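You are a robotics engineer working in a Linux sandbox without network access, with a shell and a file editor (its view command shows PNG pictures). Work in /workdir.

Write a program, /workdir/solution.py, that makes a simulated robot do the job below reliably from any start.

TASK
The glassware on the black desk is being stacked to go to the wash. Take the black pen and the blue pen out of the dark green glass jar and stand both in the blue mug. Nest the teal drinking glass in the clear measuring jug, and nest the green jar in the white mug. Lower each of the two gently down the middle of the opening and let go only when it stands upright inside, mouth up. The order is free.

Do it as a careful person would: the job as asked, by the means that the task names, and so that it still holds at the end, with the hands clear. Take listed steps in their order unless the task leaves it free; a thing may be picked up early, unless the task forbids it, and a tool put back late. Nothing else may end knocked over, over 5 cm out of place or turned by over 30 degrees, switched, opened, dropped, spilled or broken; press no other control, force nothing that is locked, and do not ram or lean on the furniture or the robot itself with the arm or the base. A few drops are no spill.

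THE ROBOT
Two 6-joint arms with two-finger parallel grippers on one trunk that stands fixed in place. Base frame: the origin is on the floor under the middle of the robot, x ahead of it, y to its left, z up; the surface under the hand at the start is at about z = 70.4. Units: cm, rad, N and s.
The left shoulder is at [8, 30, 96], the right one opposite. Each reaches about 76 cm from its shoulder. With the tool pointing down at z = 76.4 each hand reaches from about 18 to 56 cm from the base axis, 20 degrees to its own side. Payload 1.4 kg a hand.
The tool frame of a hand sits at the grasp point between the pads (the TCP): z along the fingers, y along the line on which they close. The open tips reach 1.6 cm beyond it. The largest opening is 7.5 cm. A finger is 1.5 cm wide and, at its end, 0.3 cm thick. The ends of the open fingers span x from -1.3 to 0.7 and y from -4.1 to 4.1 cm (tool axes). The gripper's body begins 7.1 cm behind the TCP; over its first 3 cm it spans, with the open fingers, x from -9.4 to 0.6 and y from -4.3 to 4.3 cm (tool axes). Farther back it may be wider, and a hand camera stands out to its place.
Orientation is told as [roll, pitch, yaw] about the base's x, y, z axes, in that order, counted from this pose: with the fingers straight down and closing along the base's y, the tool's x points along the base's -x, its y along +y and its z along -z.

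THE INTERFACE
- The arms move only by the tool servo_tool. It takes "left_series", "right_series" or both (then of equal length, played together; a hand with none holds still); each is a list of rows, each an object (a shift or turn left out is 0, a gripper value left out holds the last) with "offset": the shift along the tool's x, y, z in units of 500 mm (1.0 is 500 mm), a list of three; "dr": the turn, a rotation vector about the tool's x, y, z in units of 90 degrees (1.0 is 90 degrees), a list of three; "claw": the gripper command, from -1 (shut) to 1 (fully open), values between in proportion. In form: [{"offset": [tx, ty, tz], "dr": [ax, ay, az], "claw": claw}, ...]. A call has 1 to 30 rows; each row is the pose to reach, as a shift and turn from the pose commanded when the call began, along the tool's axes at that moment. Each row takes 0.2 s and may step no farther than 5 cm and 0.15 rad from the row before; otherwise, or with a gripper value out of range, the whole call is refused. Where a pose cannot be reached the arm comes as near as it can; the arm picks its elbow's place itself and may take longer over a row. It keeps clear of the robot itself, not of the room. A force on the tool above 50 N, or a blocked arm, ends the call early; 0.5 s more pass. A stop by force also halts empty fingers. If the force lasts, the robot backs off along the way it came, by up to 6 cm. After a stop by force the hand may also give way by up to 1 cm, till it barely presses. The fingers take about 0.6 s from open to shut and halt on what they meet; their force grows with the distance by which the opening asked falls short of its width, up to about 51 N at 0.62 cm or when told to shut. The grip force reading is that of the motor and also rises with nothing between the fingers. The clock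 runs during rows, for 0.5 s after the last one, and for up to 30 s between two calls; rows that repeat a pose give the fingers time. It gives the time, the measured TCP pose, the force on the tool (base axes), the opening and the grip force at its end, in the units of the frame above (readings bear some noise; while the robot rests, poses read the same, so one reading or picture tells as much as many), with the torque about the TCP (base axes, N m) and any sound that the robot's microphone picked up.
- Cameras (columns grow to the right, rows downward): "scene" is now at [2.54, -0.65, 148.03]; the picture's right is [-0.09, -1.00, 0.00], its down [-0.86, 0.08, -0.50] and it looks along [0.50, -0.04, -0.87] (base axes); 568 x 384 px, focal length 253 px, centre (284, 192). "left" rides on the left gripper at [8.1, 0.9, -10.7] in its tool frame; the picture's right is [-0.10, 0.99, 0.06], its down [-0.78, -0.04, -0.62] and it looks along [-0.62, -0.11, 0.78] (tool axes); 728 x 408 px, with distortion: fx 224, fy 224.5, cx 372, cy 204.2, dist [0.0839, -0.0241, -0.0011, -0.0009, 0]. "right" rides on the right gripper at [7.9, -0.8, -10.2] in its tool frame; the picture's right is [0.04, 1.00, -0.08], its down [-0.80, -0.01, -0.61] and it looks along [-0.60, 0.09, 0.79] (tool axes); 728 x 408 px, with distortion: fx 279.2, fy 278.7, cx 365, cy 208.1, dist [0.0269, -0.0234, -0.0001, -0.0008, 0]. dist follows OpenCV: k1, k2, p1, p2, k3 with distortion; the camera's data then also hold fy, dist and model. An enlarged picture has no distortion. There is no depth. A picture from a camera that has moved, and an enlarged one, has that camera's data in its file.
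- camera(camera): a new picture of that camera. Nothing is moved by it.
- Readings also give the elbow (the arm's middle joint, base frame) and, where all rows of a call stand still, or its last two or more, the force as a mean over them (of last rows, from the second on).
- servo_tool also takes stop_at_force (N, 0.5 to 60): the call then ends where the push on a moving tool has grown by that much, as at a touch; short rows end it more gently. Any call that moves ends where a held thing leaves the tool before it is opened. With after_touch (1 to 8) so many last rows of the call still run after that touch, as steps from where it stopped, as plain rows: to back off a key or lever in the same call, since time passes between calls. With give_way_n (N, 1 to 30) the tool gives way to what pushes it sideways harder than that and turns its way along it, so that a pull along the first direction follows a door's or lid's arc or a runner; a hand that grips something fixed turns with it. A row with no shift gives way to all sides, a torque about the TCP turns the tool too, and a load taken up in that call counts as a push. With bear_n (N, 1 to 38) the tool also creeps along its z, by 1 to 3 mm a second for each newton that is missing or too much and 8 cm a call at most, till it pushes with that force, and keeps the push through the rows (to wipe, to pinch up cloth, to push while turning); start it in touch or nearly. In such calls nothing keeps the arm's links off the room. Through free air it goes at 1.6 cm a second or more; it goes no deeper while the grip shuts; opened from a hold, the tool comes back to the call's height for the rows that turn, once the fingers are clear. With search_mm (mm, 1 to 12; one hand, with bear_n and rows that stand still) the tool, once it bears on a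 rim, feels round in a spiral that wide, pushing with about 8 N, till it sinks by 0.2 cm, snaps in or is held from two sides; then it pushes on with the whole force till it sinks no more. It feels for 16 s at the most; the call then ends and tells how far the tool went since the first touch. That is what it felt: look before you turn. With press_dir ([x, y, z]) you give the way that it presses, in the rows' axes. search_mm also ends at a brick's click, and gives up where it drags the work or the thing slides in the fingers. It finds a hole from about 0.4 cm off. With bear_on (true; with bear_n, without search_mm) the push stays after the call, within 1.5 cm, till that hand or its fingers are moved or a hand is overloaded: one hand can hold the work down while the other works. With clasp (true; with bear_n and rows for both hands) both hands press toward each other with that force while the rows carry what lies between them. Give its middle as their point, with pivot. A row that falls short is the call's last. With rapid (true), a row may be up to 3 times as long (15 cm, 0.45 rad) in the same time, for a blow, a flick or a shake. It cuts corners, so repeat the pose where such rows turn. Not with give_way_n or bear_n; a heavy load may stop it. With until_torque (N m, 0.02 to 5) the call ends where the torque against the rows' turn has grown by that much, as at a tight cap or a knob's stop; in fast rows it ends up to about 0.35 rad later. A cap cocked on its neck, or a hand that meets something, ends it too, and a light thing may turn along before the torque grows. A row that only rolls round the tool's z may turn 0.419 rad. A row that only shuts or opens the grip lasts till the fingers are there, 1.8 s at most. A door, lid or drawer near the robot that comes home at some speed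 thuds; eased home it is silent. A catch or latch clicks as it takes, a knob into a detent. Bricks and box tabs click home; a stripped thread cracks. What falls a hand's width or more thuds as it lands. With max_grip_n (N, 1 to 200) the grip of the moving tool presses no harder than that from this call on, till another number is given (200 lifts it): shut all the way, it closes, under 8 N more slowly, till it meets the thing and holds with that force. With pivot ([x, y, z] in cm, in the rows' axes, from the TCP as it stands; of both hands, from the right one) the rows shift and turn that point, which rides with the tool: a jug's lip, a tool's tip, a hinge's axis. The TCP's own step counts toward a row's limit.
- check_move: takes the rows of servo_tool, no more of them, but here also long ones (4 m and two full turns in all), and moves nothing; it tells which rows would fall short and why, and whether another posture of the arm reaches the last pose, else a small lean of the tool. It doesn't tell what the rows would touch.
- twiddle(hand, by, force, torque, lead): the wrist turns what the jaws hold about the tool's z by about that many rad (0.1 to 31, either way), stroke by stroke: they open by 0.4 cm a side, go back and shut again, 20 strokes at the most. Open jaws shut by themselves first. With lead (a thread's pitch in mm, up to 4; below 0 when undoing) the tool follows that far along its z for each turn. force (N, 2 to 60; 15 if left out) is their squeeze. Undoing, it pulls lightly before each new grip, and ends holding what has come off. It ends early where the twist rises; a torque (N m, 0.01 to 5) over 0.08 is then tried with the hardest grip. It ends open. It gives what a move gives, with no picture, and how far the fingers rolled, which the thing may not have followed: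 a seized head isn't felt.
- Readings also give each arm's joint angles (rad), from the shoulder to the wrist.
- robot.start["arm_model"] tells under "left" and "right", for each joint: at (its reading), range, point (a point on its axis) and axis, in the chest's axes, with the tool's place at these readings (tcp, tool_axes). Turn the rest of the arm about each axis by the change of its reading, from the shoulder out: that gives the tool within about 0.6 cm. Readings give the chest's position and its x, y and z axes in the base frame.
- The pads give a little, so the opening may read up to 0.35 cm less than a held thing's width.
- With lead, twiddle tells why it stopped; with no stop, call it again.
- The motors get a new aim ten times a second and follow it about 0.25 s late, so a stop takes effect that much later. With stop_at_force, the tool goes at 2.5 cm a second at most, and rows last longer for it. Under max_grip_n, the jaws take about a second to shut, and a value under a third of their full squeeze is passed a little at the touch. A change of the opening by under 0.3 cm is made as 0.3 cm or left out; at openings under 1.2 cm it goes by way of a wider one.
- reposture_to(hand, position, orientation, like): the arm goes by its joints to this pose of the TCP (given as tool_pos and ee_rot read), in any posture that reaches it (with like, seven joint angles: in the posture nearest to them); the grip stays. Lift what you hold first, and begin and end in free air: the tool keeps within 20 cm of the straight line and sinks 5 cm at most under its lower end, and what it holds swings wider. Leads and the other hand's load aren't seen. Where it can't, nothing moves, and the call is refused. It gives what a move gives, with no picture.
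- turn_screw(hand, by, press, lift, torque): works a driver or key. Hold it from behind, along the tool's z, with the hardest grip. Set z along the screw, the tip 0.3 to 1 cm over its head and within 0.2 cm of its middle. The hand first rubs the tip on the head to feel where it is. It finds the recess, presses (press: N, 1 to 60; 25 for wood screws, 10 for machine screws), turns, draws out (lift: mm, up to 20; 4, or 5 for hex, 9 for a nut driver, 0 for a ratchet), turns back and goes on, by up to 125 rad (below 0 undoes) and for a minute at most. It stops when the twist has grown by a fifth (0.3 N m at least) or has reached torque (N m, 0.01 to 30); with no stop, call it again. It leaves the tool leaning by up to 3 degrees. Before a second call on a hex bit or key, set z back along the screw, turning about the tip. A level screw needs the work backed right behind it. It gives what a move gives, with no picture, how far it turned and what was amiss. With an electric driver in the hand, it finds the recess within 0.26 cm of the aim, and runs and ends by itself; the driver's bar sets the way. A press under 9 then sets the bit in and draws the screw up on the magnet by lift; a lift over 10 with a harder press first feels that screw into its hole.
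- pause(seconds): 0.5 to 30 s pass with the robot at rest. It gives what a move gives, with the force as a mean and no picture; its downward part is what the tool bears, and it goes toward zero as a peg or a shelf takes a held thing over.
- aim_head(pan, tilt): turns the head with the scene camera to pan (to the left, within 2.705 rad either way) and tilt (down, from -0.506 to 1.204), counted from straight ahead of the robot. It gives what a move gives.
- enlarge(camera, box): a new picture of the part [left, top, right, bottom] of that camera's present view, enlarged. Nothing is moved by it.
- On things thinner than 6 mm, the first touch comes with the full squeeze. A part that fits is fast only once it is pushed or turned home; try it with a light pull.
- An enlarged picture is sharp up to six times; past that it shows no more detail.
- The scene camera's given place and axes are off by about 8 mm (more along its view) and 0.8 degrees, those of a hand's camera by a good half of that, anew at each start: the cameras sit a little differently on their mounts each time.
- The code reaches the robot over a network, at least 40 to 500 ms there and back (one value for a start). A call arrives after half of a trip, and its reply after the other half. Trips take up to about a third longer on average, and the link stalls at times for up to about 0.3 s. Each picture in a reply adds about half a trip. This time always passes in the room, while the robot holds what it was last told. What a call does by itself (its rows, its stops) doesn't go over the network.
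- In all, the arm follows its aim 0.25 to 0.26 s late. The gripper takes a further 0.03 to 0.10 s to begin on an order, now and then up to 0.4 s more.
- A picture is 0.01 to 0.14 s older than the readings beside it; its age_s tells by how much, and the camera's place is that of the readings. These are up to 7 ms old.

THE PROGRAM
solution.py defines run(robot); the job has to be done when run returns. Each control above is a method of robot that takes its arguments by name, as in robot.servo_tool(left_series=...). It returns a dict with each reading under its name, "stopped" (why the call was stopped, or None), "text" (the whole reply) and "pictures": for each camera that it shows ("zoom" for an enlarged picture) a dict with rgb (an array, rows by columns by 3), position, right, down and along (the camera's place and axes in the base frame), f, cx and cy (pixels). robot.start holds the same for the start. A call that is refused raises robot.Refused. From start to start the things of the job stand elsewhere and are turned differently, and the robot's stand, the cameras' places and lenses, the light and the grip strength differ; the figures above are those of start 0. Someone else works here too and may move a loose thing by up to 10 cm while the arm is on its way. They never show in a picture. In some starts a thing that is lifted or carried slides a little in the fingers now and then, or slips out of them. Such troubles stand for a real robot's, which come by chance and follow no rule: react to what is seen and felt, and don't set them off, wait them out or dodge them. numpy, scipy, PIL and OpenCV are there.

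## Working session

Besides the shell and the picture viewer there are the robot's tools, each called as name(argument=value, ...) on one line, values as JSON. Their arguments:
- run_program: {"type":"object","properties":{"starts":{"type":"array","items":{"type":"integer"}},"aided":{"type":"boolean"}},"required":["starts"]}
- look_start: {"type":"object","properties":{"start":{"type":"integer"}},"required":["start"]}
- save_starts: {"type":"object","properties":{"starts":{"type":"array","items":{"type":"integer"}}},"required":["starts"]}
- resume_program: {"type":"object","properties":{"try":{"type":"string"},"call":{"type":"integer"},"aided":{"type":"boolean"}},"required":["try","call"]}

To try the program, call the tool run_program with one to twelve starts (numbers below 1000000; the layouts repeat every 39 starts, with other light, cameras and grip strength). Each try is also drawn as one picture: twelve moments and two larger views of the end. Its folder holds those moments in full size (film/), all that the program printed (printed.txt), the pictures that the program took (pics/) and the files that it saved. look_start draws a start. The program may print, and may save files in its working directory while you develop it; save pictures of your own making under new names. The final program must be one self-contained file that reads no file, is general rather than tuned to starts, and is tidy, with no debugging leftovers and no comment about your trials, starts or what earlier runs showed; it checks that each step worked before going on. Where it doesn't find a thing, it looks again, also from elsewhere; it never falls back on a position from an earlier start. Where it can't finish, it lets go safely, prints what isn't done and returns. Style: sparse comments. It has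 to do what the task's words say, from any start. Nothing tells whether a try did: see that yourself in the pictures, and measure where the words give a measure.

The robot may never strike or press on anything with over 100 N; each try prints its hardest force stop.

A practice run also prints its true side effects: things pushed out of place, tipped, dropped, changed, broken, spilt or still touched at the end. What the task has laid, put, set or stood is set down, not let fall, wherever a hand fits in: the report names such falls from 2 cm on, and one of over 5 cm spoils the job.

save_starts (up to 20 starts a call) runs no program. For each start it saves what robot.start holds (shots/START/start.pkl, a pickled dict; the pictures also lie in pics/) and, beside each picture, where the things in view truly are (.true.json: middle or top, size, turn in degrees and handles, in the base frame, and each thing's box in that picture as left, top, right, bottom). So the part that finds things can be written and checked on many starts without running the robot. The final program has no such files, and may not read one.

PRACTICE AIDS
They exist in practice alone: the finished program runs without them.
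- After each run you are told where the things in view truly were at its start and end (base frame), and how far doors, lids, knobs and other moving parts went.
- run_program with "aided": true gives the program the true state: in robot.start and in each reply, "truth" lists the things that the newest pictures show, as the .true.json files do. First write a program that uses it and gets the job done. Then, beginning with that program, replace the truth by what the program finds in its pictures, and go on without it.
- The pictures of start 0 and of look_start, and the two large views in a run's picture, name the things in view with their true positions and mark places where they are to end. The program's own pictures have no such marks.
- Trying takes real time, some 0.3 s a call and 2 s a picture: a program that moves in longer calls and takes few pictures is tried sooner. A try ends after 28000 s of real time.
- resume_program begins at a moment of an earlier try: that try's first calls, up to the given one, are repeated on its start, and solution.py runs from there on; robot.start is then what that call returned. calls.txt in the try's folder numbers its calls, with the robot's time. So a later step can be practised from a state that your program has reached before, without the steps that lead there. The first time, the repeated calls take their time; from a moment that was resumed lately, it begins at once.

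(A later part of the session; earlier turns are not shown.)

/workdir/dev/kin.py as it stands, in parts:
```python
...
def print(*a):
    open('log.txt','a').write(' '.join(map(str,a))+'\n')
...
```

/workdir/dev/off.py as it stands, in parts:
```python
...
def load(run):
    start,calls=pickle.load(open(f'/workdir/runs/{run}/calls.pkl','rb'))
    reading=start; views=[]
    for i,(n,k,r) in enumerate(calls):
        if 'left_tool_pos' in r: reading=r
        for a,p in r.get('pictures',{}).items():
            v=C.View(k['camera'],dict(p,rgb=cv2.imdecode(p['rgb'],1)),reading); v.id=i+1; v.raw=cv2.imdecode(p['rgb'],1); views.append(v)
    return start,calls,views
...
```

```bash
cd /workdir && cat src/b_pictures.py src/c_world.py
```

```text
# ---------------------------------------------------------------------------------- pictures

def likeness(kind, image):
    """About 1 on the vessel's colour and 0 elsewhere; for the pale ones, a brightness."""
    r, g, b = image[..., 0], image[..., 1], image[..., 2]
    if kind == 'glass':
        value = np.minimum(np.minimum(g, b) - r, 3.5 * (g - 0.6 * b)) / (g + 15) / 0.2 - 0.3
    elif kind == 'blue':
        value = np.minimum(b - g, 0.7 * (b - r)) / (b + 15) / 0.2 - 0.6
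    elif kind == 'jar':
        value = np.minimum(g - b, 2.2 * g - 2 * r) / (g + 10) / 0.26 - 0.15
    else:
        return np.log(image.min(-1) + 12) / (0.8 if kind == 'white' else 0.3)
    return np.clip(value, 0, 1)


def sample(image, pixels, outside=None):
    flat = np.clip(pixels, -9, 4000).astype(np.float32).reshape(-1, pixels.shape[-2], 2)
    border = {'borderMode': cv2.BORDER_REPLICATE} if outside is None else {'borderValue': outside}
    parts = [cv2.remap(image, flat[i:i + 30000], None, cv2.INTER_LINEAR, **border)
             for i in range(0, len(flat), 30000)]
    return np.concatenate(parts).reshape(pixels.shape[:-1] + image.shape[2:])


def outline(kind, eye, n=8):
    """Outline of a vessel of height 1 as seen from eye: points, normals, validity, part.

    The parts are 0 rim, 1 foot, 2 sides, 3 a mug's near lip.
    """
    shape = SHAPES[kind]
    eye = eye[..., None, :]
    slope, above = shape.mouth - shape.foot, eye[..., 2] > 1
    flank = np.arccos(np.clip((shape.foot + slope * eye[..., 2]) / norm(eye[..., :2], axis=-1),
                              -1, 1))
    rise, arc = (np.arange(n) + 0.5) / n, (np.arange(2 * n) + 0.5) / n - 1
    angle = bearing(eye) + np.concatenate(
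        [np.where(above, np.pi + (np.pi - flank) * arc, flank * arc), flank * arc,
         flank + 0 * rise, 0 * rise - flank, 2.2 * rise - 1.1 + 0 * flank], -1)
    part = np.repeat([0, 1, 2, 3], [2 * n, 2 * n, 2 * n, n])
    high = np.r_[np.ones(2 * n), np.zeros(2 * n), rise, rise, np.ones(n)]
    rounding = shape.heel + high * (shape.lip - shape.heel)
    radius = shape.foot + high * slope - rounding
    if kind == 'blue':
        rounding[part == 3] *= -0.5
    cos, sin = np.cos(angle), np.sin(angle)
    points = core = vec(radius * cos, radius * sin, shape.heel + high * (1 - shape.lip - shape.heel))
    sign = np.where((part == 1) | above, 1, -1)[..., None]
    for _ in range(2):
        normals = unit(np.where(part[:, None] == 2, vec(cos, sin, -slope),
                                sign * np.cross(vec(-sin, cos, 0), eye - points)))
        points = core + rounding[:, None] * normals
    lip_shows = (eye[..., 2] > 1.3) & (kind in ('blue', 'white'))
    return points, normals, (part == 0) | np.where(part == 3, lip_shows, flank > 0.5), part


def behind(kind, frame, eye, points):
    """Which points the vessel in this frame hides from eye."""
    back = inv(frame)
    start = apply(back, points)
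    way = apply(back, [eye]) - start + 1e-9
    ends = np.sort([-start[..., 2] / way[..., 2], (1.02 - start[..., 2]) / way[..., 2]], 0).clip(0, 1)
    nearest = -(start * way)[..., :2].sum(-1) / (way[..., :2]**2).sum(-1)
    hit = start + np.clip(nearest, *ends)[..., None] * way
    out, shape = start + ends[1][..., None] * way, SHAPES[kind]
    inside = np.maximum(norm(start[..., :2], axis=-1), norm(out[..., :2], axis=-1)) < shape.mouth - 0.06
    return (ends[0] < ends[1]) & (norm(hit[..., :2], axis=-1) < shape.mouth + 0.02) & ~inside


class View:
    """A white-balanced pinhole picture, with the readings that go with it."""

    def __init__(self, camera, picture, reading):
        self.camera, self.reading = camera, reading
        axes = np.stack([picture['right'], picture['down'], picture['along']], 1)
        self.told = self.pose = pose(picture['position'], Rotation.from_matrix(axes).as_rotvec())
        self.focal, self.centre = picture['f'], np.array([picture['cx'], picture['cy']]) - 0.5
        self.tools = {side: read_pose(reading, side) for side in SIDES}
        image = np.asarray(picture['rgb'], np.float32)
        small = cv2.resize(image, None, fx=0.25, fy=0.25, interpolation=cv2.INTER_AREA).reshape(-1, 3)
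        shade, cast = small.mean(1), np.ones(3, np.float32)
        for tint in (0.5, 0.25):
            grey = (shade > 15) & (shade < 150) & (np.ptp(small / cast, axis=1) < tint * shade)
            if grey.any():
                cast = np.median(small[grey] / shade[grey, None], 0)
        self.image = cv2.GaussianBlur(image / cast, (0, 0), 0.7)
        self.covered = np.zeros(image.shape[:2], np.float32)
        self.maps, self.frames, self.matches = {}, {}, {}

    @property
    def eye(self):
        return self.pose[:3, 3]

    def project(self, points, camera_pose=None):
        T = self.pose if camera_pose is None else camera_pose
        local = (points - T[..., None, :3, 3]) @ T[..., :3, :3]
        return self.centre + self.focal * local[..., :2] / np.maximum(local[..., 2:], 1e-3)

    def shows(self, pixels):
        return sample(self.covered, pixels, 1) < 0.5

    def colour(self, kind, pixels):
        if kind not in self.maps:
            self.maps[kind] = likeness(kind, self.image)
        return sample(self.maps[kind], pixels)

    def contrast(self, kind, part, pixels, outward):
        """How much more like the vessel the picture is inside an edge than outside."""
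        def step(name):
            return self.colour(name, pixels - outward) - self.colour(name, pixels + outward)

        value = step(kind)
        if kind == 'blue':
            value = np.select([part == 0, part == 3], [np.maximum(value, step('white')), -value], value)
        return np.clip(value, -0.3, 1)

    def edges(self, trace, reach):
        """Distance along each normal to the vessel's edge, and how clear that edge is."""
        kind, _, part, pixels, normals, scale = trace
        steps = np.arange(-reach - 1, reach + 1.1, 0.5)
        line, tangents = pixels + steps[:, None, None] * normals, normals[:, ::-1] * (1, -1)
        slope = norm(sum(s * np.sqrt(sample(self.image, line + 0.75 * s * normals + k * tangents) + 30)
                         for k in (-1.5, 0, 1.5) for s in (1, -1)), axis=-1)
        clear = self.contrast(kind, part, line, max(2.5, 0.22 * scale) * normals).clip(0)
        peak = (slope[1:-1] >= slope[:-2]) & (slope[1:-1] > slope[2:])
        merit = peak * (np.sqrt(slope) * clear / (1 + (steps[:, None] / reach)**2))[1:-1]
        i, j = merit.argmax(0) + 1, np.arange(len(pixels))
        a, b, c = slope[i - 1, j], slope[i, j], slope[i + 1, j]
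        distance = steps[i] + 0.25 * np.clip((c - a) / (abs(2 * b - a - c) + 1e-6), -1, 1)
        return distance, clear[i, j] * (clear[i, j] > 0.2) * (merit.max(0) > 0)

    def pen_evidence(self, name, ends, radius):
        """For pens from foot to cap: the sum of what speaks for them, and the points that show."""
        points = along(ends, 22) + 0.045 * (ends[:, 1:] - ends[:, :1])
        aside = radius * unit(np.cross(ends[:, 1:] - ends[:, :1], ends[:, 1:] - self.eye))
        pixels = self.project(points)
        aside = self.project(points + aside) - pixels
        shown = self.shows(pixels)
        for kind, frame in self.frames.items():
            if behind(kind, frame, self.eye, points[::len(points) // 60 + 1]).any():
                shown &= ~behind(kind, frame, self.eye, points)
        colours = np.array([sample(self.image, pixels + k * aside) for k in (-1.6, -0.5, 0.5, 1.6)])
        steps = norm(np.diff(np.log(colours + 20), axis=0), axis=-1)
        sides = (steps[::2] - 0.5 * steps[1] - 0.03).clip(0)
        sides /= sides + 0.12
        body = colours[1:3].mean(0)
        blue = likeness('blue', body)
        like = (1 - blue) * (1 - likeness('jar', body)) * np.clip(3 - body.mean(-1) / 50, 0, 1)
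        if name == 'blue pen':
            like[:, 16:] = blue[:, 16:]
        value = like * (0.7 * sides.min(0) + 0.3 * sides.max(0)) - 0.7 * (1 - like)
        value[:, 16:] *= 1.5
        return (value * shown).sum(1), shown.sum(1)

    def edge_field(self):
        """Edge direction (doubled angle) times a saturating strength."""
        down, right = np.gradient(np.log(self.image.mean(2) + 10))
        return np.dstack([right**2 - down**2, 2 * right * down]) / (
            right**2 + down**2 + 0.04**2)[..., None]


# ------------------------------------------------------------------------------------- world

Trace = namedtuple('Trace', 'kind points part pixels normals scale')


class World:
    """What is known of the vessels, the furniture and the errors of the robot's readings."""

    RESIDUAL = np.array([0.12] * 3 + [0.005] * 3)

    def __init__(self):
        spreads = {'desk': [5.0], 'scene': [0.5, 0.5, 1.0] + [0.01] * 3, 'head': [0.0007] * 3}
        for side in SIDES:
            spreads[side, 'turn'] = np.radians([1, 1, 1, 1.5, 3, 4.5, 0.4, 0.4, 0.4])
            spreads[side, 'shift'] = [0.006] * 3 + [0.009] * 3 + [0.25] * 3 + [0.12] * 3
            spreads[side, 'rest'] = self.RESIDUAL
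        # A vessel has x, y, height of its foot over the desk, two tilts and its own height.
        spreads.update({kind: [0.0] * 6 for kind in SHAPES})
        ends = np.cumsum([len(s) for s in spreads.values()])
        self.at = {name: np.arange(end - len(s), end) for (name, s), end in zip(spreads.items(), ends)}
        self.state = np.zeros(ends[-1])
        self.state[self.at['desk']] = 74.0
        self.cov = np.diag(np.concatenate(list(spreads.values()))**2)
        self.known = []
        self.held = {}
        self.mounts = {side: np.zeros(3) for side in SIDES}
        self.pens, self.homes = {}, dict.fromkeys(PENS, 'jar')
        self.synth = self.depth = self.last_tools = None
        self.rng = np.random.default_rng(0)

    @property
    def desk(self):
        return self.state[self.at['desk'][0]]

    def height(self, kind):
        return self.state[self.at[kind][5]]

    def foot(self, kind):
        return self.state[self.at[kind][:3]] + self.desk * UP

    def middle(self, kind):
        return self.foot(kind) + self.height(kind) / 2 * UP

    def seat(self, kind):
        return self.foot(kind) + SHAPES[kind].floor * self.height(kind) * UP

    def mouth(self, kind):
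        return self.foot(kind) + self.height(kind) * UP

    def bores(self, kind):
        """Inner radii at the floor and at the mouth."""
        shape = SHAPES[kind]
        return (np.array([shape.foot - shape.heel, shape.mouth]) - shape.wall) * self.height(kind)

    def pen_size(self):
        return PEN_LENGTH * self.height('jar'), PEN_RADIUS * self.height('jar')

    def loosen(self, name, spread):
        index = self.at[name][:len(spread)]
        self.cov[index, index] += np.square(spread)

    def fade(self, name, keep, spread):
        index = self.at[name][:len(spread)]
        self.state[index] *= keep
        self.cov[index] *= keep
        self.cov[:, index] *= keep
        self.loosen(name, np.sqrt(1 - keep**2) * np.asarray(spread))

    def put(self, kind, values, spread):
        self.fade(kind, 0, spread)
        self.state[self.at[kind][:len(values)]] = values

    def take(self, kind, side, tool):
        self.held[kind] = (side, inv(tool) @ pose(self.foot(kind)))
        self.put(kind, [0] * 5, [0.2, 0.2, 0.1, 0, 0])

    def jiggle(self, kind, amount):
        """Allow for a standing vessel having shifted, or a held one having swung about its rim."""
        self.loosen(kind, [amount] * (3 if kind in self.held else 2))
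        if kind in self.held:
            lever = 0.9 * self.height(kind)
            swings = 0.2 * amount * np.array([[0, lever, 0, 1, 0, 0], [-lever, 0, 0, 0, 1, 0]])
            self.cov[np.ix_(self.at[kind], self.at[kind])] += swings.T @ swings

    def leave(self, kind, foot):
        self.held.pop(kind, None)
        self.put(kind, [*(foot - self.desk * UP), 0, 0], [0.3, 0.3, 0, 0, 0])

    def tool_error(self, side, told, state=None):
        """Shift and turn from a tool pose as it is read to where the tool truly is."""
        state = self.state if state is None else state
        turn, shift, rest = (state[..., self.at[side, name]] for name in ('turn', 'shift', 'rest'))
        points, axes, _ = posture(side, told)
        own = np.swapaxes(told[..., :3, :3], -1, -2)
        levers = np.cross(axes, told[..., None, :3, 3] - points)
        return (shift @ np.concatenate([levers, np.eye(3) + 0 * own, own], -2) + rest[..., :3],
                turn @ np.concatenate([axes, own], -2) + rest[..., 3:])

    def true_tool(self, side, told, state=None):
        return moved(told, *self.tool_error(side, told, state))

    def told_tool(self, side, true, rounds=3):
        told = true
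        for _ in range(rounds):
            shift, turn = self.tool_error(side, told)
            told = moved(true, -shift, -turn)
        return told

    def camera(self, view, state):
        if view.camera == 'scene':
            error = state[..., self.at['scene']]
            return view.told @ pose(error[..., :3], error[..., 3:] + state[..., self.at['head']])
        told = view.tools[view.camera]
        return (self.true_tool(view.camera, told, state) @ pose(-self.mounts[view.camera])
                @ inv(told) @ view.told)

    def vessel(self, kind, tools, state=None):
        state = self.state if state is None else state
        x, y, z, roll, pitch, _ = np.moveaxis(state[..., self.at[kind]], -1, 0)
        if kind not in self.held:
            return pose(vec(x, y, z + state[..., self.at['desk'][0]]), vec(roll, pitch, 0))
        side, grip = self.held[kind]
        return self.true_tool(side, tools[side], state) @ grip @ pose(vec(x, y, z), vec(roll, pitch, 0))

    def frame(self, kind, tools, state=None):
        """The vessel's pose, scaled by its height."""
        height = (self.state if state is None else state)[..., self.at[kind][5]]
        return self.vessel(kind, tools, state) * vec(height, height, height, 1)[..., None, :]

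    def place(self, view):
        """Set the view's pose, and mask what the arms cover in it."""
        view.pose = self.camera(view, self.state)
        view.frames = {kind: self.frame(kind, view.tools) for kind in self.known}
        view.covered[:] = 0
        for side in SIDES:
            tool, opening = self.true_tool(side, view.tools[side]), view.reading[side + '_grip_width']
            for hull in finger_hulls(opening):
                corners = apply(tool, hull)
                if side == view.camera or apply(inv(view.pose), corners)[:, 2].min() > 2:
                    pixels = cv2.convexHull(view.project(corners).clip(-9000, 9000).astype(np.int32))
                    margin = 0.8 * view.focal / norm(tool[:3, 3] - view.eye)
                    cv2.fillConvexPoly(view.covered, pixels, 1)
                    cv2.polylines(view.covered, [pixels], True, 1, int(margin) + 1)
            if side != view.camera:
                centres, radii = body_balls(side, tool, opening)
                depths = apply(inv(view.pose), centres)[:, 2]
                for (u, v), radius, depth in zip(view.project(centres), radii, depths):
                    if depth > radius:
                        cv2.circle(view.covered, (int(u), int(v)),
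                                   int((radius + 0.4) * view.focal / depth), 1, -1)

    def trace(self, view, kind):
        """The part of a vessel's outline that the view should show."""
        frame = view.frames[kind]
        local, normals, seen, part = outline(kind, apply(inv(frame), [view.eye])[0])
        points = apply(frame, local)
        pixels = view.project(points)
        seen = seen & view.shows(pixels)
        for front in view.frames:
            nested = front == 'jug' and norm((frame - view.frames[front])[:2, 3]) < 4
            if front != kind and not nested:
                seen &= ~behind(front, view.frames[front], view.eye, points)
        normals = unit((normals @ frame[:3, :3].T @ view.pose[:3, :3])[:, :2])
        scale = view.focal / norm(points.mean(0) - view.eye)
        return Trace(kind, local[seen], part[seen], pixels[seen], normals[seen], scale)

    def linearise(self, view, kinds, root):
        """Traces, each with how its pixels move along the columns of root."""
        self.place(view)
        traces = [t for t in (self.trace(view, kind) for kind in kinds) if len(t.part) >= 8]
        states = self.state + 0.01 * root.T
        cameras = self.camera(view, states)
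        return [(t, 100 * (view.project(apply(self.frame(t.kind, view.tools, states), t.points),
                                        cameras) - t.pixels)) for t in traces]

    def update(self, view, kinds):
        """Fit these vessels' outlines: a random search over what is uncertain, then the edges."""
        values, vectors = np.linalg.eigh(self.cov)
        root = (vectors * np.sqrt(abs(values)))[:, values > 1e-12]
        prior, step = self.state, np.zeros(root.shape[1])
        for spread in (1.3, 0.6, 0.25, 0.1):
            fits = self.linearise(view, kinds, root)
            blurs = [spread * np.sqrt((slopes**2).sum(0).mean()) for _, slopes in fits]
            if max(blurs, default=0) < 2:
                break
            tries = spread * self.rng.normal(size=(3000, len(step)))
            tries[0] = 0
            shown = np.concatenate([slopes.reshape(len(step), -1) for _, slopes in fits], 1)
            ways, sizes, _ = np.linalg.svd(shown, full_matrices=False)
            ways = ways[:, :6][:, spread * sizes[:6] > 6]
            tries = tries @ ways @ ways.T
            merit = -0.5 * ((step + tries)**2).sum(1)
            for (t, slopes), blur in zip(fits, blurs):
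                pixels = t.pixels + np.tensordot(tries, slopes, 1)
                outward = np.clip(0.35 * blur, 2.5, 1.5 * t.scale) * t.normals
                merit += (view.contrast(t.kind, t.part, pixels, outward) * view.shows(pixels)).sum(1) * (
                    0.5 if t.kind == 'jug' else 1)
            step = step + tries[merit.argmax()]
            self.state = prior + root @ step
        for reach in (7, 5, 3, 3):
            info, pull = np.eye(len(step)), -step
            view.matches = {}
            for t, slopes in self.linearise(view, kinds, root):
                noise = np.hypot(0.8, 0.07 * t.scale)
                distance, clear = view.edges(t, round(reach * noise))
                weight = clear / (1 + (3 * distance / reach / noise)**2)**2 / (1.3 * noise)**2
                # Blur and glare swell an outline by an unknown part of a pixel.
                weight = np.diag(weight) - np.outer(weight, weight) / (weight.sum() + 0.4**-2)
                rows = (slopes * t.normals).sum(-1)
                info, pull = info + rows @ weight @ rows.T, pull + rows @ weight @ (distance - 0.25)
                view.matches[t.kind] = (np.mean((clear > 0) & (abs(distance) < 1.3 * noise)), len(t.part))
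            step = step + np.linalg.solve(info, pull)
            self.state = prior + root @ step
        self.cov = root @ inv(info) @ root.T
        self.place(view)

    def observe(self, view, kinds=None):
        """Learn from the vessels that the view shows where they are expected; return those."""
        kinds = list(self.known if kinds is None else kinds)
        self.fade('head', 0, [0.0007] * 3)
        for side in SIDES:
            shift, turn = difference((self.last_tools or view.tools)[side], view.tools[side])
            self.fade((side, 'rest'), np.exp(-norm(shift) / 15 - norm(turn) / 0.6), self.RESIDUAL)
        self.last_tools = view.tools
        for kind in kinds:
            self.loosen(kind, [0.03, 0.03])
        state, cov, matches = self.state, self.cov, {}
        while True:
            self.update(view, kinds)
            matches.update(view.matches)
            worst = min(view.matches, key=view.matches.get, default=None)
            if worst is None or view.matches[worst][0] >= 0.55:
                break
            kinds.remove(worst)
            self.state, self.cov = state, cov
        view.matches = matches
        return {kind for kind, (share, count) in matches.items() if share >= 0.55 and count >= 16}

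    def candidates(self, view, kind):
        """The likeliest (x, y, height) for a vessel that stands on the desk, best first."""
        shape = SHAPES[kind]
        sizes = [self.height(kind)] if kind in self.known else np.geomspace(shape.low, shape.high, 5)
        tries = vec(*grid(np.arange(12, 95, 0.7), np.arange(-90, 90, 0.7), sizes))
        body = vec(tries[:, 0], tries[:, 1], self.desk + 0.4 * tries[:, 2])
        body += unit((view.eye - body) * (1, 1, 0)) * shape.foot * tries[:, 2:]
        pixels = view.project(body)[:, None]
        keep = view.shows(pixels)[:, 0]
        if kind in ('white', 'jug'):
            keep &= sample(view.image, pixels)[:, 0].min(1) > (70 if kind == 'white' else 30)
        else:
            keep &= view.colour(kind, pixels)[:, 0] > 0.4
        for neighbour in self.known:
            if neighbour != kind and neighbour not in self.held:
                apart = norm(tries[:, :2] - self.foot(neighbour)[:2], axis=1)
                keep &= (apart > 6) & (apart < 70)
        tries, found = tries[keep], []
        if not len(tries):
            return found

        def merits(places, width):
            feet, heights = vec(places[:, 0], places[:, 1], self.desk), places[:, 2:]
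            local, normals, seen, part = outline(kind, (view.eye - feet) / heights, 4)
            spots = view.project(feet[:, None] + heights[:, None] * local)
            blur = np.maximum(width * view.focal / norm(feet - view.eye, axis=1), 1.5)
            outward = unit((normals @ view.pose[:3, :3])[..., :2]) * blur[:, None, None]
            shown = seen & view.shows(spots)
            return ((view.contrast(kind, part, spots, outward) * shown).sum(1)
                    / np.maximum(shown.sum(1), 20))

        merit = np.concatenate([merits(tries[i:i + 8000], 0.7) for i in range(0, len(tries), 8000)])
        while len(found) < 6 and merit.max() > 0.35:
            best = tries[merit.argmax()]
            merit[norm(tries[:, :2] - best[:2], axis=1) < 4] = 0
            near = best + self.rng.normal(size=(600, 3)) * (0.4, 0.4, 0.4 * (len(sizes) > 1))
            fine = merits(near, 0.3)
            found.append((fine.max(), *near[fine.argmax()]))
        return [place for value, *place in sorted(found, reverse=True) if value > 0.45]

    def adopt(self, view, kind, place):
        """Accept a vessel at a new place if its outline fits there."""
        state, cov, known = self.state.copy(), self.cov.copy(), list(self.known)
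        x, y, height = place
        if kind in known:
            self.put(kind, [x, y, 0, 0, 0], [0.7, 0.7, 0, 0, 0])
        else:
            self.put(kind, [x, y, 0, 0, 0, height], [0.7, 0.7, 0, 0, 0, 0.6])
            self.known.append(kind)
            # Were the desk higher, the same picture would show a nearer and smaller vessel.
            link = np.eye(len(state))
            link[self.at[kind][[0, 1, 5]], self.at['desk'][0]] = (
                np.r_[view.eye[:2] - (x, y), -height] / (view.eye[2] - self.desk))
            self.cov = link @ self.cov @ link.T
        if kind in self.observe(view) and view.matches[kind][0] > 0.62 and view.matches[kind][1] >= 28:
            return True
        self.state, self.cov, self.known = state, cov, known
        self.place(view)
        return False

    def fit_pen(self, views, name, build, tries, spread):
        """Refine the best of these tries; build turns them into a pen's ends and a prior merit."""
        for shrink in (1, 0.5, 0.2, 0):
            ends, merit = build(tries)
            total, count = np.sum([view.pen_evidence(name, ends, self.pen_size()[1]) for view in views], 0)
            merit = merit + total / (0.5 * count + 0.5 * np.median(count) + 4)
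            best = tries[np.argsort(-merit)[:int(1 + 25 * shrink)]].repeat(60, 0)
            tries = best + shrink * np.asarray(spread) * self.rng.normal(size=best.shape)
        return ends[merit.argmax()], merit.max()

    def standing_pen(self, views, name, kind):
        """The best fit for a pen that stands in this vessel, and its merit."""
        length, radius = self.pen_size()
        room, centres = self.bores(kind) - radius + 0.15, np.array([self.seat(kind), self.mouth(kind)])
        mates = [ends for mate, ends in self.pens.items() if mate != name and self.homes[mate] == kind]

        def build(tries):
            offsets = tries / np.maximum(norm(tries, axis=-1) / room, 1)[..., None]
            ends = centres + vec(offsets[..., 0], offsets[..., 1], 0)
            ends[:, 1] = ends[:, 0] + length * unit(ends[:, 1] - ends[:, 0])
            return ends, -sum(segment_gap(along(ends, 8)[:, 5:], mate).min(1) < 1.5 * radius
                              for mate in mates)

        return self.fit_pen(views, name, build, self.rng.uniform(-1, 1, (6000, 2, 2)) * room[:, None],
                            [[0.7], [0.25]])

    def held_pen(self, views, name, tool, grip):
        """The best fit for a pen that may have slid or swung between the fingers, and its merit."""
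        spread = np.array([0.3, 0.3, 0.1])

        def build(tries):
            slips = pose(vec(tries[:, 0], 0, tries[:, 1]), vec(0, tries[:, 2], 0))
            return apply(tool @ slips, grip), -0.02 * norm(tries / spread, axis=1)

        return self.fit_pen(views, name, build, 2 * spread * self.rng.normal(size=(1500, 3)),
                            [0.15, 0.15, 0.02])

    def fit_mount(self, side, views):
        """Find how far the hand's camera sits from where it is told, by the open fingers."""
        view, best = views[0], np.zeros(3)
        field = np.mean([v.edge_field() for v in views], 0)
        camera, (points, ways) = inv(view.tools[side]) @ view.told, finger_edges(side)
        double = 2 * bearing(view.project(points + 0.1 * ways, camera) - view.project(points, camera))
        for blur, span in ((3, 1.3), (1, 0.35), (1, 0.1)):
            tries = best + span * vec(*grid(*[np.linspace(-1, 1, 17)] * 3))
            found = sample(cv2.GaussianBlur(field, (0, 0), blur),
                           view.project(points + tries[:, None], camera))
            best = tries[(found * vec(np.cos(double), np.sin(double))).sum((1, 2)).argmin()]
        self.mounts[side] = best

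    def fit_synth(self, views):
        """Find the synthesizer beside the desk by its wooden cheek and its last white keys."""
        size = self.desk / SYNTH_DESK
        cheek = np.linspace(-5.5, 20, 14)
        top = np.interp(cheek, (-6.8, 8.3, 22), (12, 13.2, 24.5))
        keys = np.linspace(0, 10, 7)
        probes = [('wood', 1, vec(cheek, -2.3, top)), ('wood', -1, vec(cheek, -0.4, top)),
                  ('wood', 0.5, vec(cheek, -3.3, 7)), ('wood', -0.5, vec(cheek, -4.3, 4)),
                  ('wood', -0.4, vec(-8, -2.3, [3, 4, 5])), ('pale', 0.5, vec(-5.5, keys, 11.4)),
                  ('pale', -0.5, vec(-8.5, keys, 11))]
        maps = []
        for view in views:
            r, g, b = np.moveaxis(view.image, -1, 0)
            wood = np.minimum(r - g, 1.5 * (g - b)) / (r + 12) / 0.12 - 0.7
            maps.append({'wood': wood.clip(0, 1), 'pale': (view.image.min(-1) / 50 - 1.2).clip(0, 1)})
        feet = np.array([self.foot(kind) for kind in self.known])

        def frames(tries):
            return pose(vec(tries[:, 0], tries[:, 1], self.desk), vec(0, 0, tries[:, 2]))

        def merits(tries, used):
            total = 0
            for name, weight, points in used:
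                points, found, count = apply(frames(tries), size * points), 0, 0
                for view, colours in zip(views, maps):
                    pixels = view.project(points)
                    shown = view.shows(pixels)
                    found, count = found + sample(colours[name], pixels) * shown, count + shown
                total = total + weight * (found / np.maximum(count, 1)).mean(1)
            return total

        tries = vec(*grid(np.arange(8, 80, 1.2), np.arange(-45, 85, 1.2), np.arange(-1.2, 1.2, 0.07)))
        for foot in feet:
            way = foot[:2] - tries[:, :2]
            aside = way[:, 0] * np.sin(tries[:, 2]) - way[:, 1] * np.cos(tries[:, 2])
            tries = tries[(aside > 5) & (norm(way, axis=1) < 85)]
        tries = tries[merits(tries, [('wood', 1, probes[0][2][1::4])]) > 0.2]
        if not len(tries):
            return False
        for spread in (1, 0.4):
            best = tries[np.argsort(-merits(tries, probes))[:8]]
            tries = best.repeat(200, 0) + spread * self.rng.normal(size=(1600, 3)) * (0.8, 0.8, 0.04)
        merit = merits(tries, probes)
        if merit.max() > 1.0:
            self.synth = frames(tries)[merit.argmax()]
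            self.depth = max(apply(inv(self.synth), feet)[:, 0].max() + 7, 26 * size)
        return self.synth is not None
```

```bash
cd /workdir && cat build.sh dev/hook.py dev/hook2.py dev/fr.py dev/feas.py dev/ed.py dev/lg.sh dev/off.py; ls dev runs
```

```text
#!/bin/sh
cd /workdir; cat src/*.py > dev/core.py; python3 -c "import ast;ast.parse(open('dev/core.py').read())"
if [ "$1" = final ]; then grep -v '^ *log(' dev/core.py > solution.py; else printf "import sys; sys.path.insert(0,'/workdir/dev')\nfrom hook import run\n" > solution.py; fi
"""Development wrapper: logs the program's steps and saves annotated views."""
import sys,time,pickle,traceback,numpy as np,cv2,os,copy
sys.path.insert(0,'/workdir/dev')
import core as C
np.set_printoptions(precision=2,suppress=True,linewidth=200)
LOG=[]; N=[0]; CALLS=[]; RIG=[]
def log(*a): LOG.append(' '.join(map(str,a))); open('log.txt','a').write(LOG[-1]+'\n')
def draw(w,v):
    im=np.clip(255*(v.image[...,::-1]/255)**.7,0,255).astype(np.uint8).copy()
    im[v.covered>.5]//=np.array([1,1,2],np.uint8)
    for k in v.frames:
        t=w.trace(v,k)
        if len(t.part):
            d,c=v.edges(t,5)
            for u,g in zip(t.pixels,(c>0)&(abs(d)<1.3*np.hypot(.8,.07*t.scale))): cv2.circle(im,tuple((u+.5).astype(int)),1,(0,255,0) if g else (0,0,255),-1)
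    return im
def wrap(cls,name,after):
    if not hasattr(cls,name): return
    f=getattr(cls,name)
    def g(*a,**k):
        t=time.process_time(); r=f(*a,**k); after(r,time.process_time()-t,*a,**k); return r
    setattr(cls,name,g)
def vinit(r,t,v,*a): v.id=len(CALLS)
wrap(C.View,'__init__',vinit)
def obs(r,t,w,v,kinds=None):
    os.makedirs('v',exist_ok=True); cv2.imwrite(f'v/{v.id:03d}.jpg',draw(w,v))
    log(f'  obs #{v.id}',v.camera,f'f{v.focal:.0f}',' '.join(f'{k}:{s:.2f}/{n}' for k,(s,n) in v.matches.items()),f'desk {w.desk:.2f}',*([np.round(w.state[w.at[v.camera,'rest']]/w.RESIDUAL,1)] if v.camera!='scene' else []),f'{t:.1f}s')
wrap(C.World,'observe',obs)
wrap(C.World,'candidates',lambda r,t,w,v,k:log(f'  cand #{v.id}',k,np.round(r,1).tolist()[:3],f'{t:.1f}s'))
wrap(C.World,'adopt',lambda r,t,w,v,k,p:log('  adopt',k,r))
wrap(C.World,'fit_mount',lambda r,t,w,s,v:log('  mount',s,w.mounts[s]))
def state(w): return ' '.join(f'{k}{np.r_[w.foot(k),w.height(k)]}' for k in w.known)
def syn(r,t,w,v):
    log('SYNTH',r and (w.synth[:3,3],C.turn_of(w.synth)[2].round(2)),f'{t:.1f}s',state(w))
wrap(C.World,'fit_synth',syn)
wrap(C.Planner,'route',lambda r,t,p,a,b,*x,**k:log('  route',p.side,a[:3,3].round(0),*[x[:3,3].round(0) for x in r],'head %.2f pitch %.2f'%(C.bearing(b[:3,1])-np.pi/2,np.arccos(-b[2,2])),f'{t:.1f}s'))
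wrap(C.Rig,'settle',lambda r,t,g,s,goal,*a:log(f'  settled #{len(CALLS)}',s,C.difference(g.tool(s),goal)[0],np.degrees(C.difference(g.tool(s),goal)[1]).round(1),'F',g.reading[s+'_wrist_force']))
wrap(C.Rig,'grip',lambda r,t,g,s,o,**k:log(f'  grip #{len(CALLS)}',s,round(o,2),'->',g.opening(s),g.reading[s+'_grip_force']))
wrap(C.Rig,'__init__',lambda r,t,g,*a:RIG.append(g))
C.print=lambda *a:log(f'>> #{len(CALLS)}',*a); C.log=lambda *a:log(f' . #{len(CALLS)}',*a)
if os.path.exists('/workdir/dev/hook2.py'): exec(open('/workdir/dev/hook2.py').read())
class Proxy:
    def __init__(s,r): s.r=r; s.start=r.start; s.Refused=r.Refused
    def __getattr__(s,n):
        def f(**k):
            r=getattr(s.r,n)(**k); c=dict(r); c['pictures']={a:dict(p,rgb=cv2.imencode('.png',p['rgb'])[1]) for a,p in r.get('pictures',{}).items()}; CALLS.append((n,k,c))
            if r.get('stopped'): log(f'!! #{len(CALLS)} stopped',r['stopped'])
            for l in r['text'].split('\n'):
                if 'sound' in l or 'heard' in l: log(f'!! #{len(CALLS)}',l)
            return r
        return f
def run(robot):
    t=time.time()
    try: C.run(Proxy(robot))
    except Exception: log(traceback.format_exc()); print(traceback.format_exc()[-200:])
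    if RIG: log('END',state(RIG[0].world),f'real {time.time()-t:.0f}s')
    print('\n'.join(l[:150] for l in LOG if l[:2] in('>>','!!'))[-700:])
    pickle.dump((robot.start,CALLS),open('calls.pkl','wb'))
def fp(r,t,w,views,name,*a):
    e,m=r; ims=[]
    for v in views:
        im=np.clip(255*(v.image[...,::-1]/255)**.7,0,255).astype(np.uint8).copy()
        for u in v.project(C.along(e,22)): cv2.circle(im,tuple((u+.5).clip(-99,9999).astype(int)),1,(0,0,255),-1)
        ims.append(cv2.resize(im,(im.shape[1]*384//im.shape[0],384)))
    cv2.imwrite(f'v/p{views[0].id:03d}_{name[:4]}.jpg',np.hstack(ims))
    log(f'  pen #{views[0].id}',name,f'{m:.2f}',e.ravel(),'lean %.0f'%np.degrees(np.arccos(C.unit(e[1]-e[0])[2])),[(round(float(a[0]),1),int(b[0])) for a,b in (v.pen_evidence(name,e[None],w.pen_size()[1]) for v in views)],f'{t:.1f}s')
wrap(C.World,'fit_pen',fp)
from off import *
def jac(s,T):
    p,a,_=C.posture(s,T); return np.c_[np.cross(a,T[:3,3]-p),a].T
def data(run):
    start,calls=pickle.load(open(f'/workdir/runs/{run}/calls.pkl','rb'))
    cmd={s:C.read_pose(start,s) for s in C.SIDES}; last=dict(cmd); D=[]
    for i,(n,k,r) in enumerate(calls):
        if n!='servo_tool': continue
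        if r['stopped'] or 'out of reach' in r['text']: break
        s='left' if 'left_series' in k else 'right'; P=[cmd[s]]+[cmd[s]@C.pose(np.array(row['offset'])*50,np.array(row['dr'])*np.pi/2) for row in k[s+'_series']]
        cmd[s]=P[-1]; T=C.read_pose(r,s); J=jac(s,T); f=lambda a,b:np.linalg.solve(J,np.concatenate(C.difference(a,b)))
        mv=f(last[s],T) if len(P)<9 else f(P[-5],P[-1]); last[s]=T
        pts=C.posture(s,T)[0]
        D.append((i+1,s,f(T,cmd[s]),mv,C.norm((pts[5]-pts[0])[:2]),r[s+'_wrist_force']))
    return D
if __name__=='__main__':
  for i,s,lag,mv,reach,F in data(sys.argv[1]):
    if int(sys.argv[2])<=i<=int(sys.argv[3]): print(i,s[0],'%2.0f'%reach,' | '.join('%4.0f %4.0f'%(1000*np.clip(m,-.099,.099),1000*l) for m,l in zip(mv,lag)))
import sys,numpy as np,time
import core as C
from cal import named
from sv import kframe
np.set_printoptions(precision=2,suppress=True,linewidth=200)
OUT=[]
C.log=lambda *a:OUT.append(a)
def world(s):
    w=C.World(); N=named(s); w.state[w.at['desk']]=N[0][1][2]
    for k,p,h in N: w.put(k,[p[0],p[1],0,0,0,h],[0]*6); w.known.append(k)
    K,yaw=kframe(s); w.synth=C.pose((K[0],K[1],w.desk),(0,0,yaw))
    feet=np.array([w.foot(k) for k in w.known]); w.depth=max(C.apply(C.inv(w.synth),feet)[:,0].max()+7,26*w.desk/77.6)
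    return w
class Stub:
    def __init__(s,w): s.world=w; s.loads=dict(left=None,right=None)
    def planner(s,side,opening=None): return C.Planner(s.world,side,C.watch_pose(C.other(side),s.target),opening or 1,s.loads[side])
def job(s):
    j=C.Job.__new__(C.Job); j.world=world(s); j.rig=Stub(j.world); return j
if __name__=='__main__':
  for s in range(39):
    try: j=job(s); w=j.world; assert len(w.known)==5
    except Exception as e: print(s,'no truth'); continue
    line=f'{s:2d}'
    for kind,target in(('glass','jug'),('jar','white')):
        j.rig.target=w.middle(target); best=[]; w.homes=dict.fromkeys(C.PENS,'blue' if kind=='jar' else 'jar')
        pitches,walls=C.grid(np.arange(0.1,1.41,0.05),(1,-1)); g=C.wall_grips(kind,w.height(kind),pitches,walls)
        for side in C.SIDES:
            p=j.rig.planner(side,3.2); a=j.best_heading(p,w.foot(kind),g,4.5,[kind])[1]; b=j.best_heading(p,w.seat(target),g,w.height(target)+2,[kind,target])[1]
            i=(a+b+25*(pitches-.4)**2).argmin(); best.append((a[i]+b[i],side[0],pitches[i],a[i],b[i]))
        line+=' | %s %s p%.2f %3.0f %3.0f'%(kind,*min(best)[1:])
    w.homes=dict.fromkeys(C.PENS,'jar'); L,r=w.pen_size(); f=w.seat('jar'); w.pens={'blue pen':np.array([f,f+L*C.UP])+(0.5,1.3,0),'black pen':np.array([f,f+L*C.UP])-(0.5,1.3,0)}
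    j.rig.target=w.mouth('jar'); OUT.clear(); t=time.time()
    (c,tool,out),side=min(((j.pen_grasp(side,'blue pen'),side) for side in C.SIDES),key=lambda o:o[0][0])
    line+=f' | pen {side[0]} {c:.0f} {[o[4] for o in OUT if o[2]==side][0]}'
    grip=C.apply(C.inv(tool),w.pens.pop('blue pen')); j.pen_stand(side,'blue pen',grip)
    print(line,'put',OUT[-1][1],f'{time.time()-t:.1f}s')
def sub(path,old,new,count=1):
    p='/workdir/src/'+path if '/' not in path else path
    s=open(p).read()
    assert s.count(old)>=1, ('missing',old[:60])
    assert count!=1 or s.count(old)==1, ('many',old[:60])
    open(p,'w').write(s.replace(old,new))
def cut(path,start,end,new):
    p='/workdir/src/'+path if '/' not in path else path
    s=open(p).read(); assert s.count(start)==1,('start',start,s.count(start))
    i=s.index(start); j=len(s) if end is None else s.index(end,i+1)
    open(p,'w').write(s[:i]+new+s[j:])
#!/bin/sh
# lg.sh run from to
awk -v a=$2 -v b=$3 '{ if (match($0,/#[0-9]+/)) n=substr($0,RSTART+1,RLENGTH-1)+0; if (n>=a && n<=b) print }' /workdir/runs/$1/log.txt | sed 's/ desk / d/; s/ [0-9.]*s$//; s/  */ /g; s/\[ /[/g; s/ \]/]/g; s/0\.\([0-9]\)\([0-9]\)\//.\1\2\//g' | cut -c1-${4:-190}
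import sys,pickle,numpy as np,cv2
sys.path.insert(0,'/workdir/dev')
import core as C
from tr import truth
np.set_printoptions(precision=2,suppress=True,linewidth=200)
def load(run):
    start,calls=pickle.load(open(f'/workdir/runs/{run}/calls.pkl','rb'))
    reading=start; views=[]
    for i,(n,k,r) in enumerate(calls):
        if 'left_tool_pos' in r: reading=r
        for a,p in r.get('pictures',{}).items():
            v=C.View(k['camera'],dict(p,rgb=cv2.imdecode(p['rgb'],1)),reading); v.id=i+1; v.raw=cv2.imdecode(p['rgb'],1); views.append(v)
    return start,calls,views
class End(BaseException): pass
class Replay:
    class Refused(Exception): pass
    def __init__(s,run,until=10**9):
        s.start,s.calls=pickle.load(open(f'/workdir/runs/{run}/calls.pkl','rb')); s.i=0; s.until=until
    def __getattr__(s,n):
        def f(**k):
            if s.i>=min(len(s.calls),s.until) or s.calls[s.i][0]!=n: raise End(s.i)
            r=dict(s.calls[s.i][2]); s.i+=1
            r['pictures']={a:dict(p,rgb=cv2.imdecode(p['rgb'],1)) for a,p in r['pictures'].items()}
            return r
        return f
dev:
__pycache__
cal.py
cal2.py
core.py
cs.py
ed.py
err.py
err2.py
feas.py
ff.py
fr.py
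fv.py
gv.py
hook.py
hook2.py
kin.py
lag.py
lg.sh
mont.py
off.py
ov.py
poses.pkl
shp.py
sv.py
t1.pkl
t1.py
t2.py
t3.py
t4.py
tr.py
vis.py

runs:
003_start10
004_start3
004_start8
005_start20
006_start0
006_start16
007_start0
008_start0
009_start0
```

```bash
cd /workdir/dev && python3 fr.py 009_start0 1 170 2>&1 | head -130
```

```text
1 l 19   85    4 |  -99   -8 |    4    4 |   99    7 |  -13   -3 |   30    2
2 r 19  -88   -2 |  -99   -0 |    3   -0 |   99   13 |   14    0 |  -32    2
3 l 19   99    0 |   62   -1 |  -36   -4 |  -26   -7 |    5    0 |  -13   -5
4 r 18  -99  -10 |   60    5 |  -35   -4 |  -25   -7 |   -5    2 |   11   -6
15 r 17   99   12 |   99    6 |  -72  -12 |   80    7 |   59    2 |  -99    4
17 r 17   99    7 |   33    3 |  -34   -7 |  -22   -8 |  -99   -8 |   99   10
19 r 18   99    4 |   78    5 |  -55   -8 |   52    5 |   77    7 |  -99   -5
21 r 17   99    3 |   93   -0 |  -67   -8 |   95    7 |  -99   -6 |   99    8
23 r 17  -99   -7 |   99   11 |  -99  -14 |   99   11 |   99    9 |  -99  -11
24 l 17  -99   -3 |   99    5 |  -99  -13 |   99    8 |  -37   -8 |   99    5
26 l 17  -99  -10 |   -2   -7 |  -18   -4 |  -36   -9 |   99   11 |  -99  -15
28 l 17  -99  -10 |   51    4 |  -39   -7 |   30    2 |  -22   -1 |   96    2
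30 l 17  -99  -11 |   72    3 |  -55   -8 |   45    3 |   99   14 |  -99  -13
32 l 17   99    1 |   99    4 |  -99  -10 |   99    8 |  -99   -5 |   99    6
33 r 19   96    5 |   99   10 |  -99  -16 |   70    8 |  -99  -10 |   99    6
34 l 17  -99   -5 |   26    0 |  -23   -3 |  -61    3 |   70    7 |  -94   -7
41 r 33  -10   -5 |   99   14 |  -69  -13 |  -99   -2 |  -57   -3 |   99    3
42 r 34   -5   -3 |   16   10 |  -14  -12 |   -1   -3 |   -0   -5 |   -2    8
46 r 34   -9   -2 |   22   10 |   -0    6 |  -39   -6 |   -4   -4 |    3    2
47 r 34   -1   -2 |    4   10 |   22    2 |  -17    1 |   -0   -3 |   -2   -2
48 r 34    0   -2 |   21   11 |   27   -1 |  -47    5 |   -0   -3 |    0   -4
49 r 34   -0   -2 |   28    7 |   11    7 |  -30   -5 |   -0   -2 |   -1   -6
50 r 34   -0   -2 |   19   10 |   33    2 |  -56   -3 |    1   -2 |   -6   -4
51 r 34   -0   -1 |    0   11 |    1   -3 |   -1   -0 |    1   -3 |   -2   -0
52 r 34    1   -2 |    5    7 |   -3   -5 |    2    0 |   -2   -2 |    1    2
53 r 34   -1   -2 |   -0    5 |   -1   -6 |   -0    1 |    1   -2 |    3    1
54 r 34    1   -3 |   -1    3 |   -3   -4 |    1    1 |   -1   -1 |    1    0
55 r 34   -3   -1 |    1    2 |   -2   -2 |    5   -4 |    1   -2 |   -2    2
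56 r 34   -0   -1 |   -0    2 |    0   -2 |   -0   -4 |    0   -2 |   -0    2
57 r 34    2   -1 |  -46  -18 |  -55  -18 |   99    1 |   -5    3 |   -2    4
61 r 35   98    5 |   99   -1 |  -28  -12 |  -32  -10 |  -20    2 |   40    4
65 r 35   10    6 |    1   -9 |   20   -2 |  -39  -13 |   -2    2 |    5   10
66 r 35    4    5 |   -2  -15 |   10   -1 |   -7  -14 |    0    0 |    8    8
67 r 35    5   -0 |   -0  -21 |    2    0 |   -3  -13 |   -8    7 |    2    6
68 r 35   -2   -3 |   -9  -18 |    8   -7 |   -6   -6 |    4    8 |    1    2
69 r 35   -4   -3 |   -1  -15 |    0  -13 |    1   -1 |    1   10 |   -2    1
73 r 35    0   -2 |   -2  -18 |   31   -4 |  -27  -10 |   -1    7 |    2   -2
74 r 35   -1   -1 |   -1  -19 |   11   -1 |  -10  -14 |    0    5 |   -1   -3
78 r 35    2   -3 |   -4  -16 |   61   -3 |  -62   -9 |   -2    6 |    2   -5
79 r 35   -2   -3 |    2  -12 |   51   -3 |  -52  -10 |   -1    9 |   -1   -6
80 r 35   -1   -2 |    3   -4 |   50   -3 |  -53  -14 |    2    9 |   -1   -5
81 r 35    3   -4 |    9    4 |   49   -5 |  -63  -11 |   -1    9 |   -3   -3
82 r 35   -1   -5 |   23    3 |   40   -5 |  -55   -8 |   -1    9 |    1   -1
83 r 35   -1   -4 |   17   -2 |   35   -0 |  -51  -11 |    2    6 |   -1    3
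84 r 35    1   -4 |   11    1 |   43   -1 |  -55  -15 |   -1    4 |    3    3
85 r 35    1   -5 |   25    0 |   34   -2 |  -66   -9 |   -2    4 |    2    0
86 r 35   -1   -5 |   20    3 |   33   -5 |  -50   -8 |   -4    7 |   -3    0
87 r 35    0   -6 |   33   -1 |   18    2 |  -49  -14 |    2    8 |    0   -0
91 r 35   -1   -3 |    3    2 |   13    0 |  -16  -15 |   -0    7 |    1   -0
92 r 35    3   -2 |   13   -0 |    7    2 |  -20  -15 |   -0    5 |    1    0
93 r 35    0    0 |    5   -0 |   11    4 |  -17  -16 |   -1    1 |    0    1
94 r 35    2   -1 |   -2    2 |    3    1 |  -14   -3 |   -1    3 |   -2    3
95 r 35   -1   -1 |  -16  -11 |  -11  -15 |   41   13 |    1    2 |    1    2
96 r 35   -1    1 |  -32  -12 |  -59  -11 |   77    9 |    1    0 |   -1    2
97 r 35   -0    3 |  -41  -11 |  -93   -9 |   99    4 |   -0   -2 |   -0    2
98 r 19  -99  -13 |  -53   -1 |  -99  -12 |   99   11 |   99   13 |  -99  -15
102 r 16  -99  -14 |  -21    5 |   88    4 |   51    7 |   99   18 |  -99  -18
103 l 15   99   -8 |  -35   -8 |   42    9 |  -94   -9 |   13    4 |  -99  -18
107 l 55   90    3 |   99   14 |  -19    5 |  -99  -13 |  -79   -6 |   44    6
108 l 55    2    4 |    6   21 |   13   -6 |  -25    2 |   -8   -3 |    6    5
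109 l 55    0    5 |   19   12 |  -12   -5 |   17   -4 |    3   -3 |   -1    6
110 l 55    3    2 |    0    4 |   -3   -1 |  -10    2 |   -2   -2 |    1    6
111 l 55   -0    1 |    0   -4 |    1    1 |    1    5 |    0   -1 |   -0    6
112 l 55   -2    1 |    1  -13 |   -1    5 |    3    6 |    2   -1 |   -0    6
116 l 55    1   -0 |   -4  -19 |    4    0 |    2    5 |   -6    1 |    4    1
117 l 55   -2    1 |   -2  -23 |   -2   -3 |    7   -2 |    4   -2 |   -2   -2
118 l 55   -2    3 |   -3  -23 |   -3   -4 |   -4   -4 |   -3   -1 |   -4   -1
119 l 55    5    0 |   -1  -24 |    0   -5 |    0   -8 |   -4    4 |    1   -2
120 l 55   -3    1 |   -1  -23 |   -3   -4 |    1  -12 |    2    6 |   -5    1
121 l 55    1   -0 |    3   -5 |   -0   18 |  -37  -21 |    0    7 |   -1    3
122 l 15   99    6 |   25    4 |  -95  -11 |   99    7 |  -99   -6 |   99   12
126 l 58   38    4 |   99   31 |  -99  -44 |   99   23 |  -11   -4 |    9    5
127 l 58    1    6 |   53   20 |  -98  -15 |   51    8 |   -2   -6 |    1    8
128 l 58    6    3 |   -5   18 |   49  -42 |  -24   19 |   -6   -2 |    7    5
129 l 58   -2    1 |   31    1 |  -95    1 |   53   -9 |   -6    7 |   -1    3
133 l 58    0    2 |  -15    3 |   60  -26 |  -50   13 |    3    8 |   -0    1
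134 l 58   -1    4 |    6    2 |  -40  -16 |   25    8 |    2    7 |   -1    1
135 l 58    1    4 |   -1   -2 |   19  -22 |   -7    9 |   -1    7 |   -0    1
136 l 58   -1    5 |   -0   -0 |  -29   -8 |   13    3 |   -3   10 |   -3    4
137 l 58    3    4 |    8   -9 |   11   -3 |    2   -7 |   -4   16 |   -0    6
138 l 58   -0    3 |   -8   -9 |   82  -13 |  -80    5 |   14    4 |    0    7
139 l 58    0    2 |   -3   -7 |   18   17 |  -36   -8 |   -4   -1 |    2    6
140 l 15   99   -1 |   -5   -0 |  -97  -13 |   99    5 |  -99   -6 |   99    3
```

```bash
cd /workdir/dev && python3 - <<'E'
import pickle
start,calls=pickle.load(open('/workdir/runs/009_start0/calls.pkl','rb'))
print(start['arm_model']['left'])
for n,k,r in calls[60:64]: print(n,list(r.keys())); print(r['text'][:1500]); break
E
```

```text
{'at': [-0.00489, 0.46618, 0.0, 1.62752, 1.0479, 1.5612, -0.00541], 'range': [[-2.58309, 3.01942], [-1.53589, 2.05949], [0.0, 0.0], [0.03491, 3.05433], [-1.53589, 1.53589], [0.03491, 3.10669], [-2.05949, 2.05949]], 'point': [[6.0, 30.0, -4.09], [8.0, 30.01, 0.0], [8.0, 30.01, 0.0], [19.86, 30.07, 23.58], [44.09, 30.19, 16.55], [48.04, 30.21, 9.15], [44.09, 30.15, 5.62]], 'axis': [[0.0, 0.0, -1.0], [-0.0049, 1.0, 0.0], [0.0, 0.0, 0.0], [-0.0049, 1.0, 0.0], [-0.0049, 1.0, 0.0], [1.0, 0.0049, -0.0001], [0.0, 0.0096, 1.0]], 'slides': [False, False, False, False, False, False, False], 'tcp': [39.69, 30.03, -7.48], 'tool_axes': [[-1.0, 0.0005, 0.0], [0.0005, 1.0, -0.0096], [0.0, -0.0096, -1.0]]}
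servo_tool ['stopped', 'text', 'clock', 'left_tool_pos', 'left_ee_rot', 'left_wrist_force', 'left_wrist_torque', 'left_grip_width', 'left_grip_force', 'left_joint angles', 'left_elbow', 'right_tool_pos', 'right_ee_rot', 'right_wrist_force', 'right_wrist_torque', 'right_grip_width', 'right_grip_force', 'right_joint angles', 'right_elbow', "right joints allow a turn about the tool's z of", 'chest position', 'chest axes', 'head pan, tilt', 'truth', 'pictures']
clock: 88.8
left_tool_pos: [26.45, 23.63, 105.98]
left_ee_rot: [0.033, -0.671, -1.131]
left_wrist_force: [-2.2, 0.6, -2.6]
left_wrist_torque: [-0.03, -0.06, -0.04]
left_grip_width: 7.5
left_grip_force: 0.1
left_joint angles: [0.021, -0.442, 0.0, 1.899, 1.314, 0.998, -0.99]
left_elbow: [-3.29, 30.2, 119.9]
right_tool_pos: [40.66, -20.11, 100.7]
right_ee_rot: [0.039, -0.316, 0.351]
right_wrist_force: [-3.3, -0.2, -3.7]
right_wrist_torque: [-0.03, -0.04, -0.04]
right_grip_width: 0.46
right_grip_force: 51.2
right_joint angles: [0.258, 0.222, 0.0, 1.464, 1.145, 1.504, -0.089]
right_elbow: [13.6, -28.01, 121.8]
right joints allow a turn about the tool's z of: [2.269, -1.92]
chest position: [0.01, -0.01, 96.01]
chest axes: [[1.0, 0.0, -0.0001], [0.0, 1.0, 0.0], [0.0001, 0.0, 1.0]]
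head pan, tilt: [-0.047, 0.939]
```

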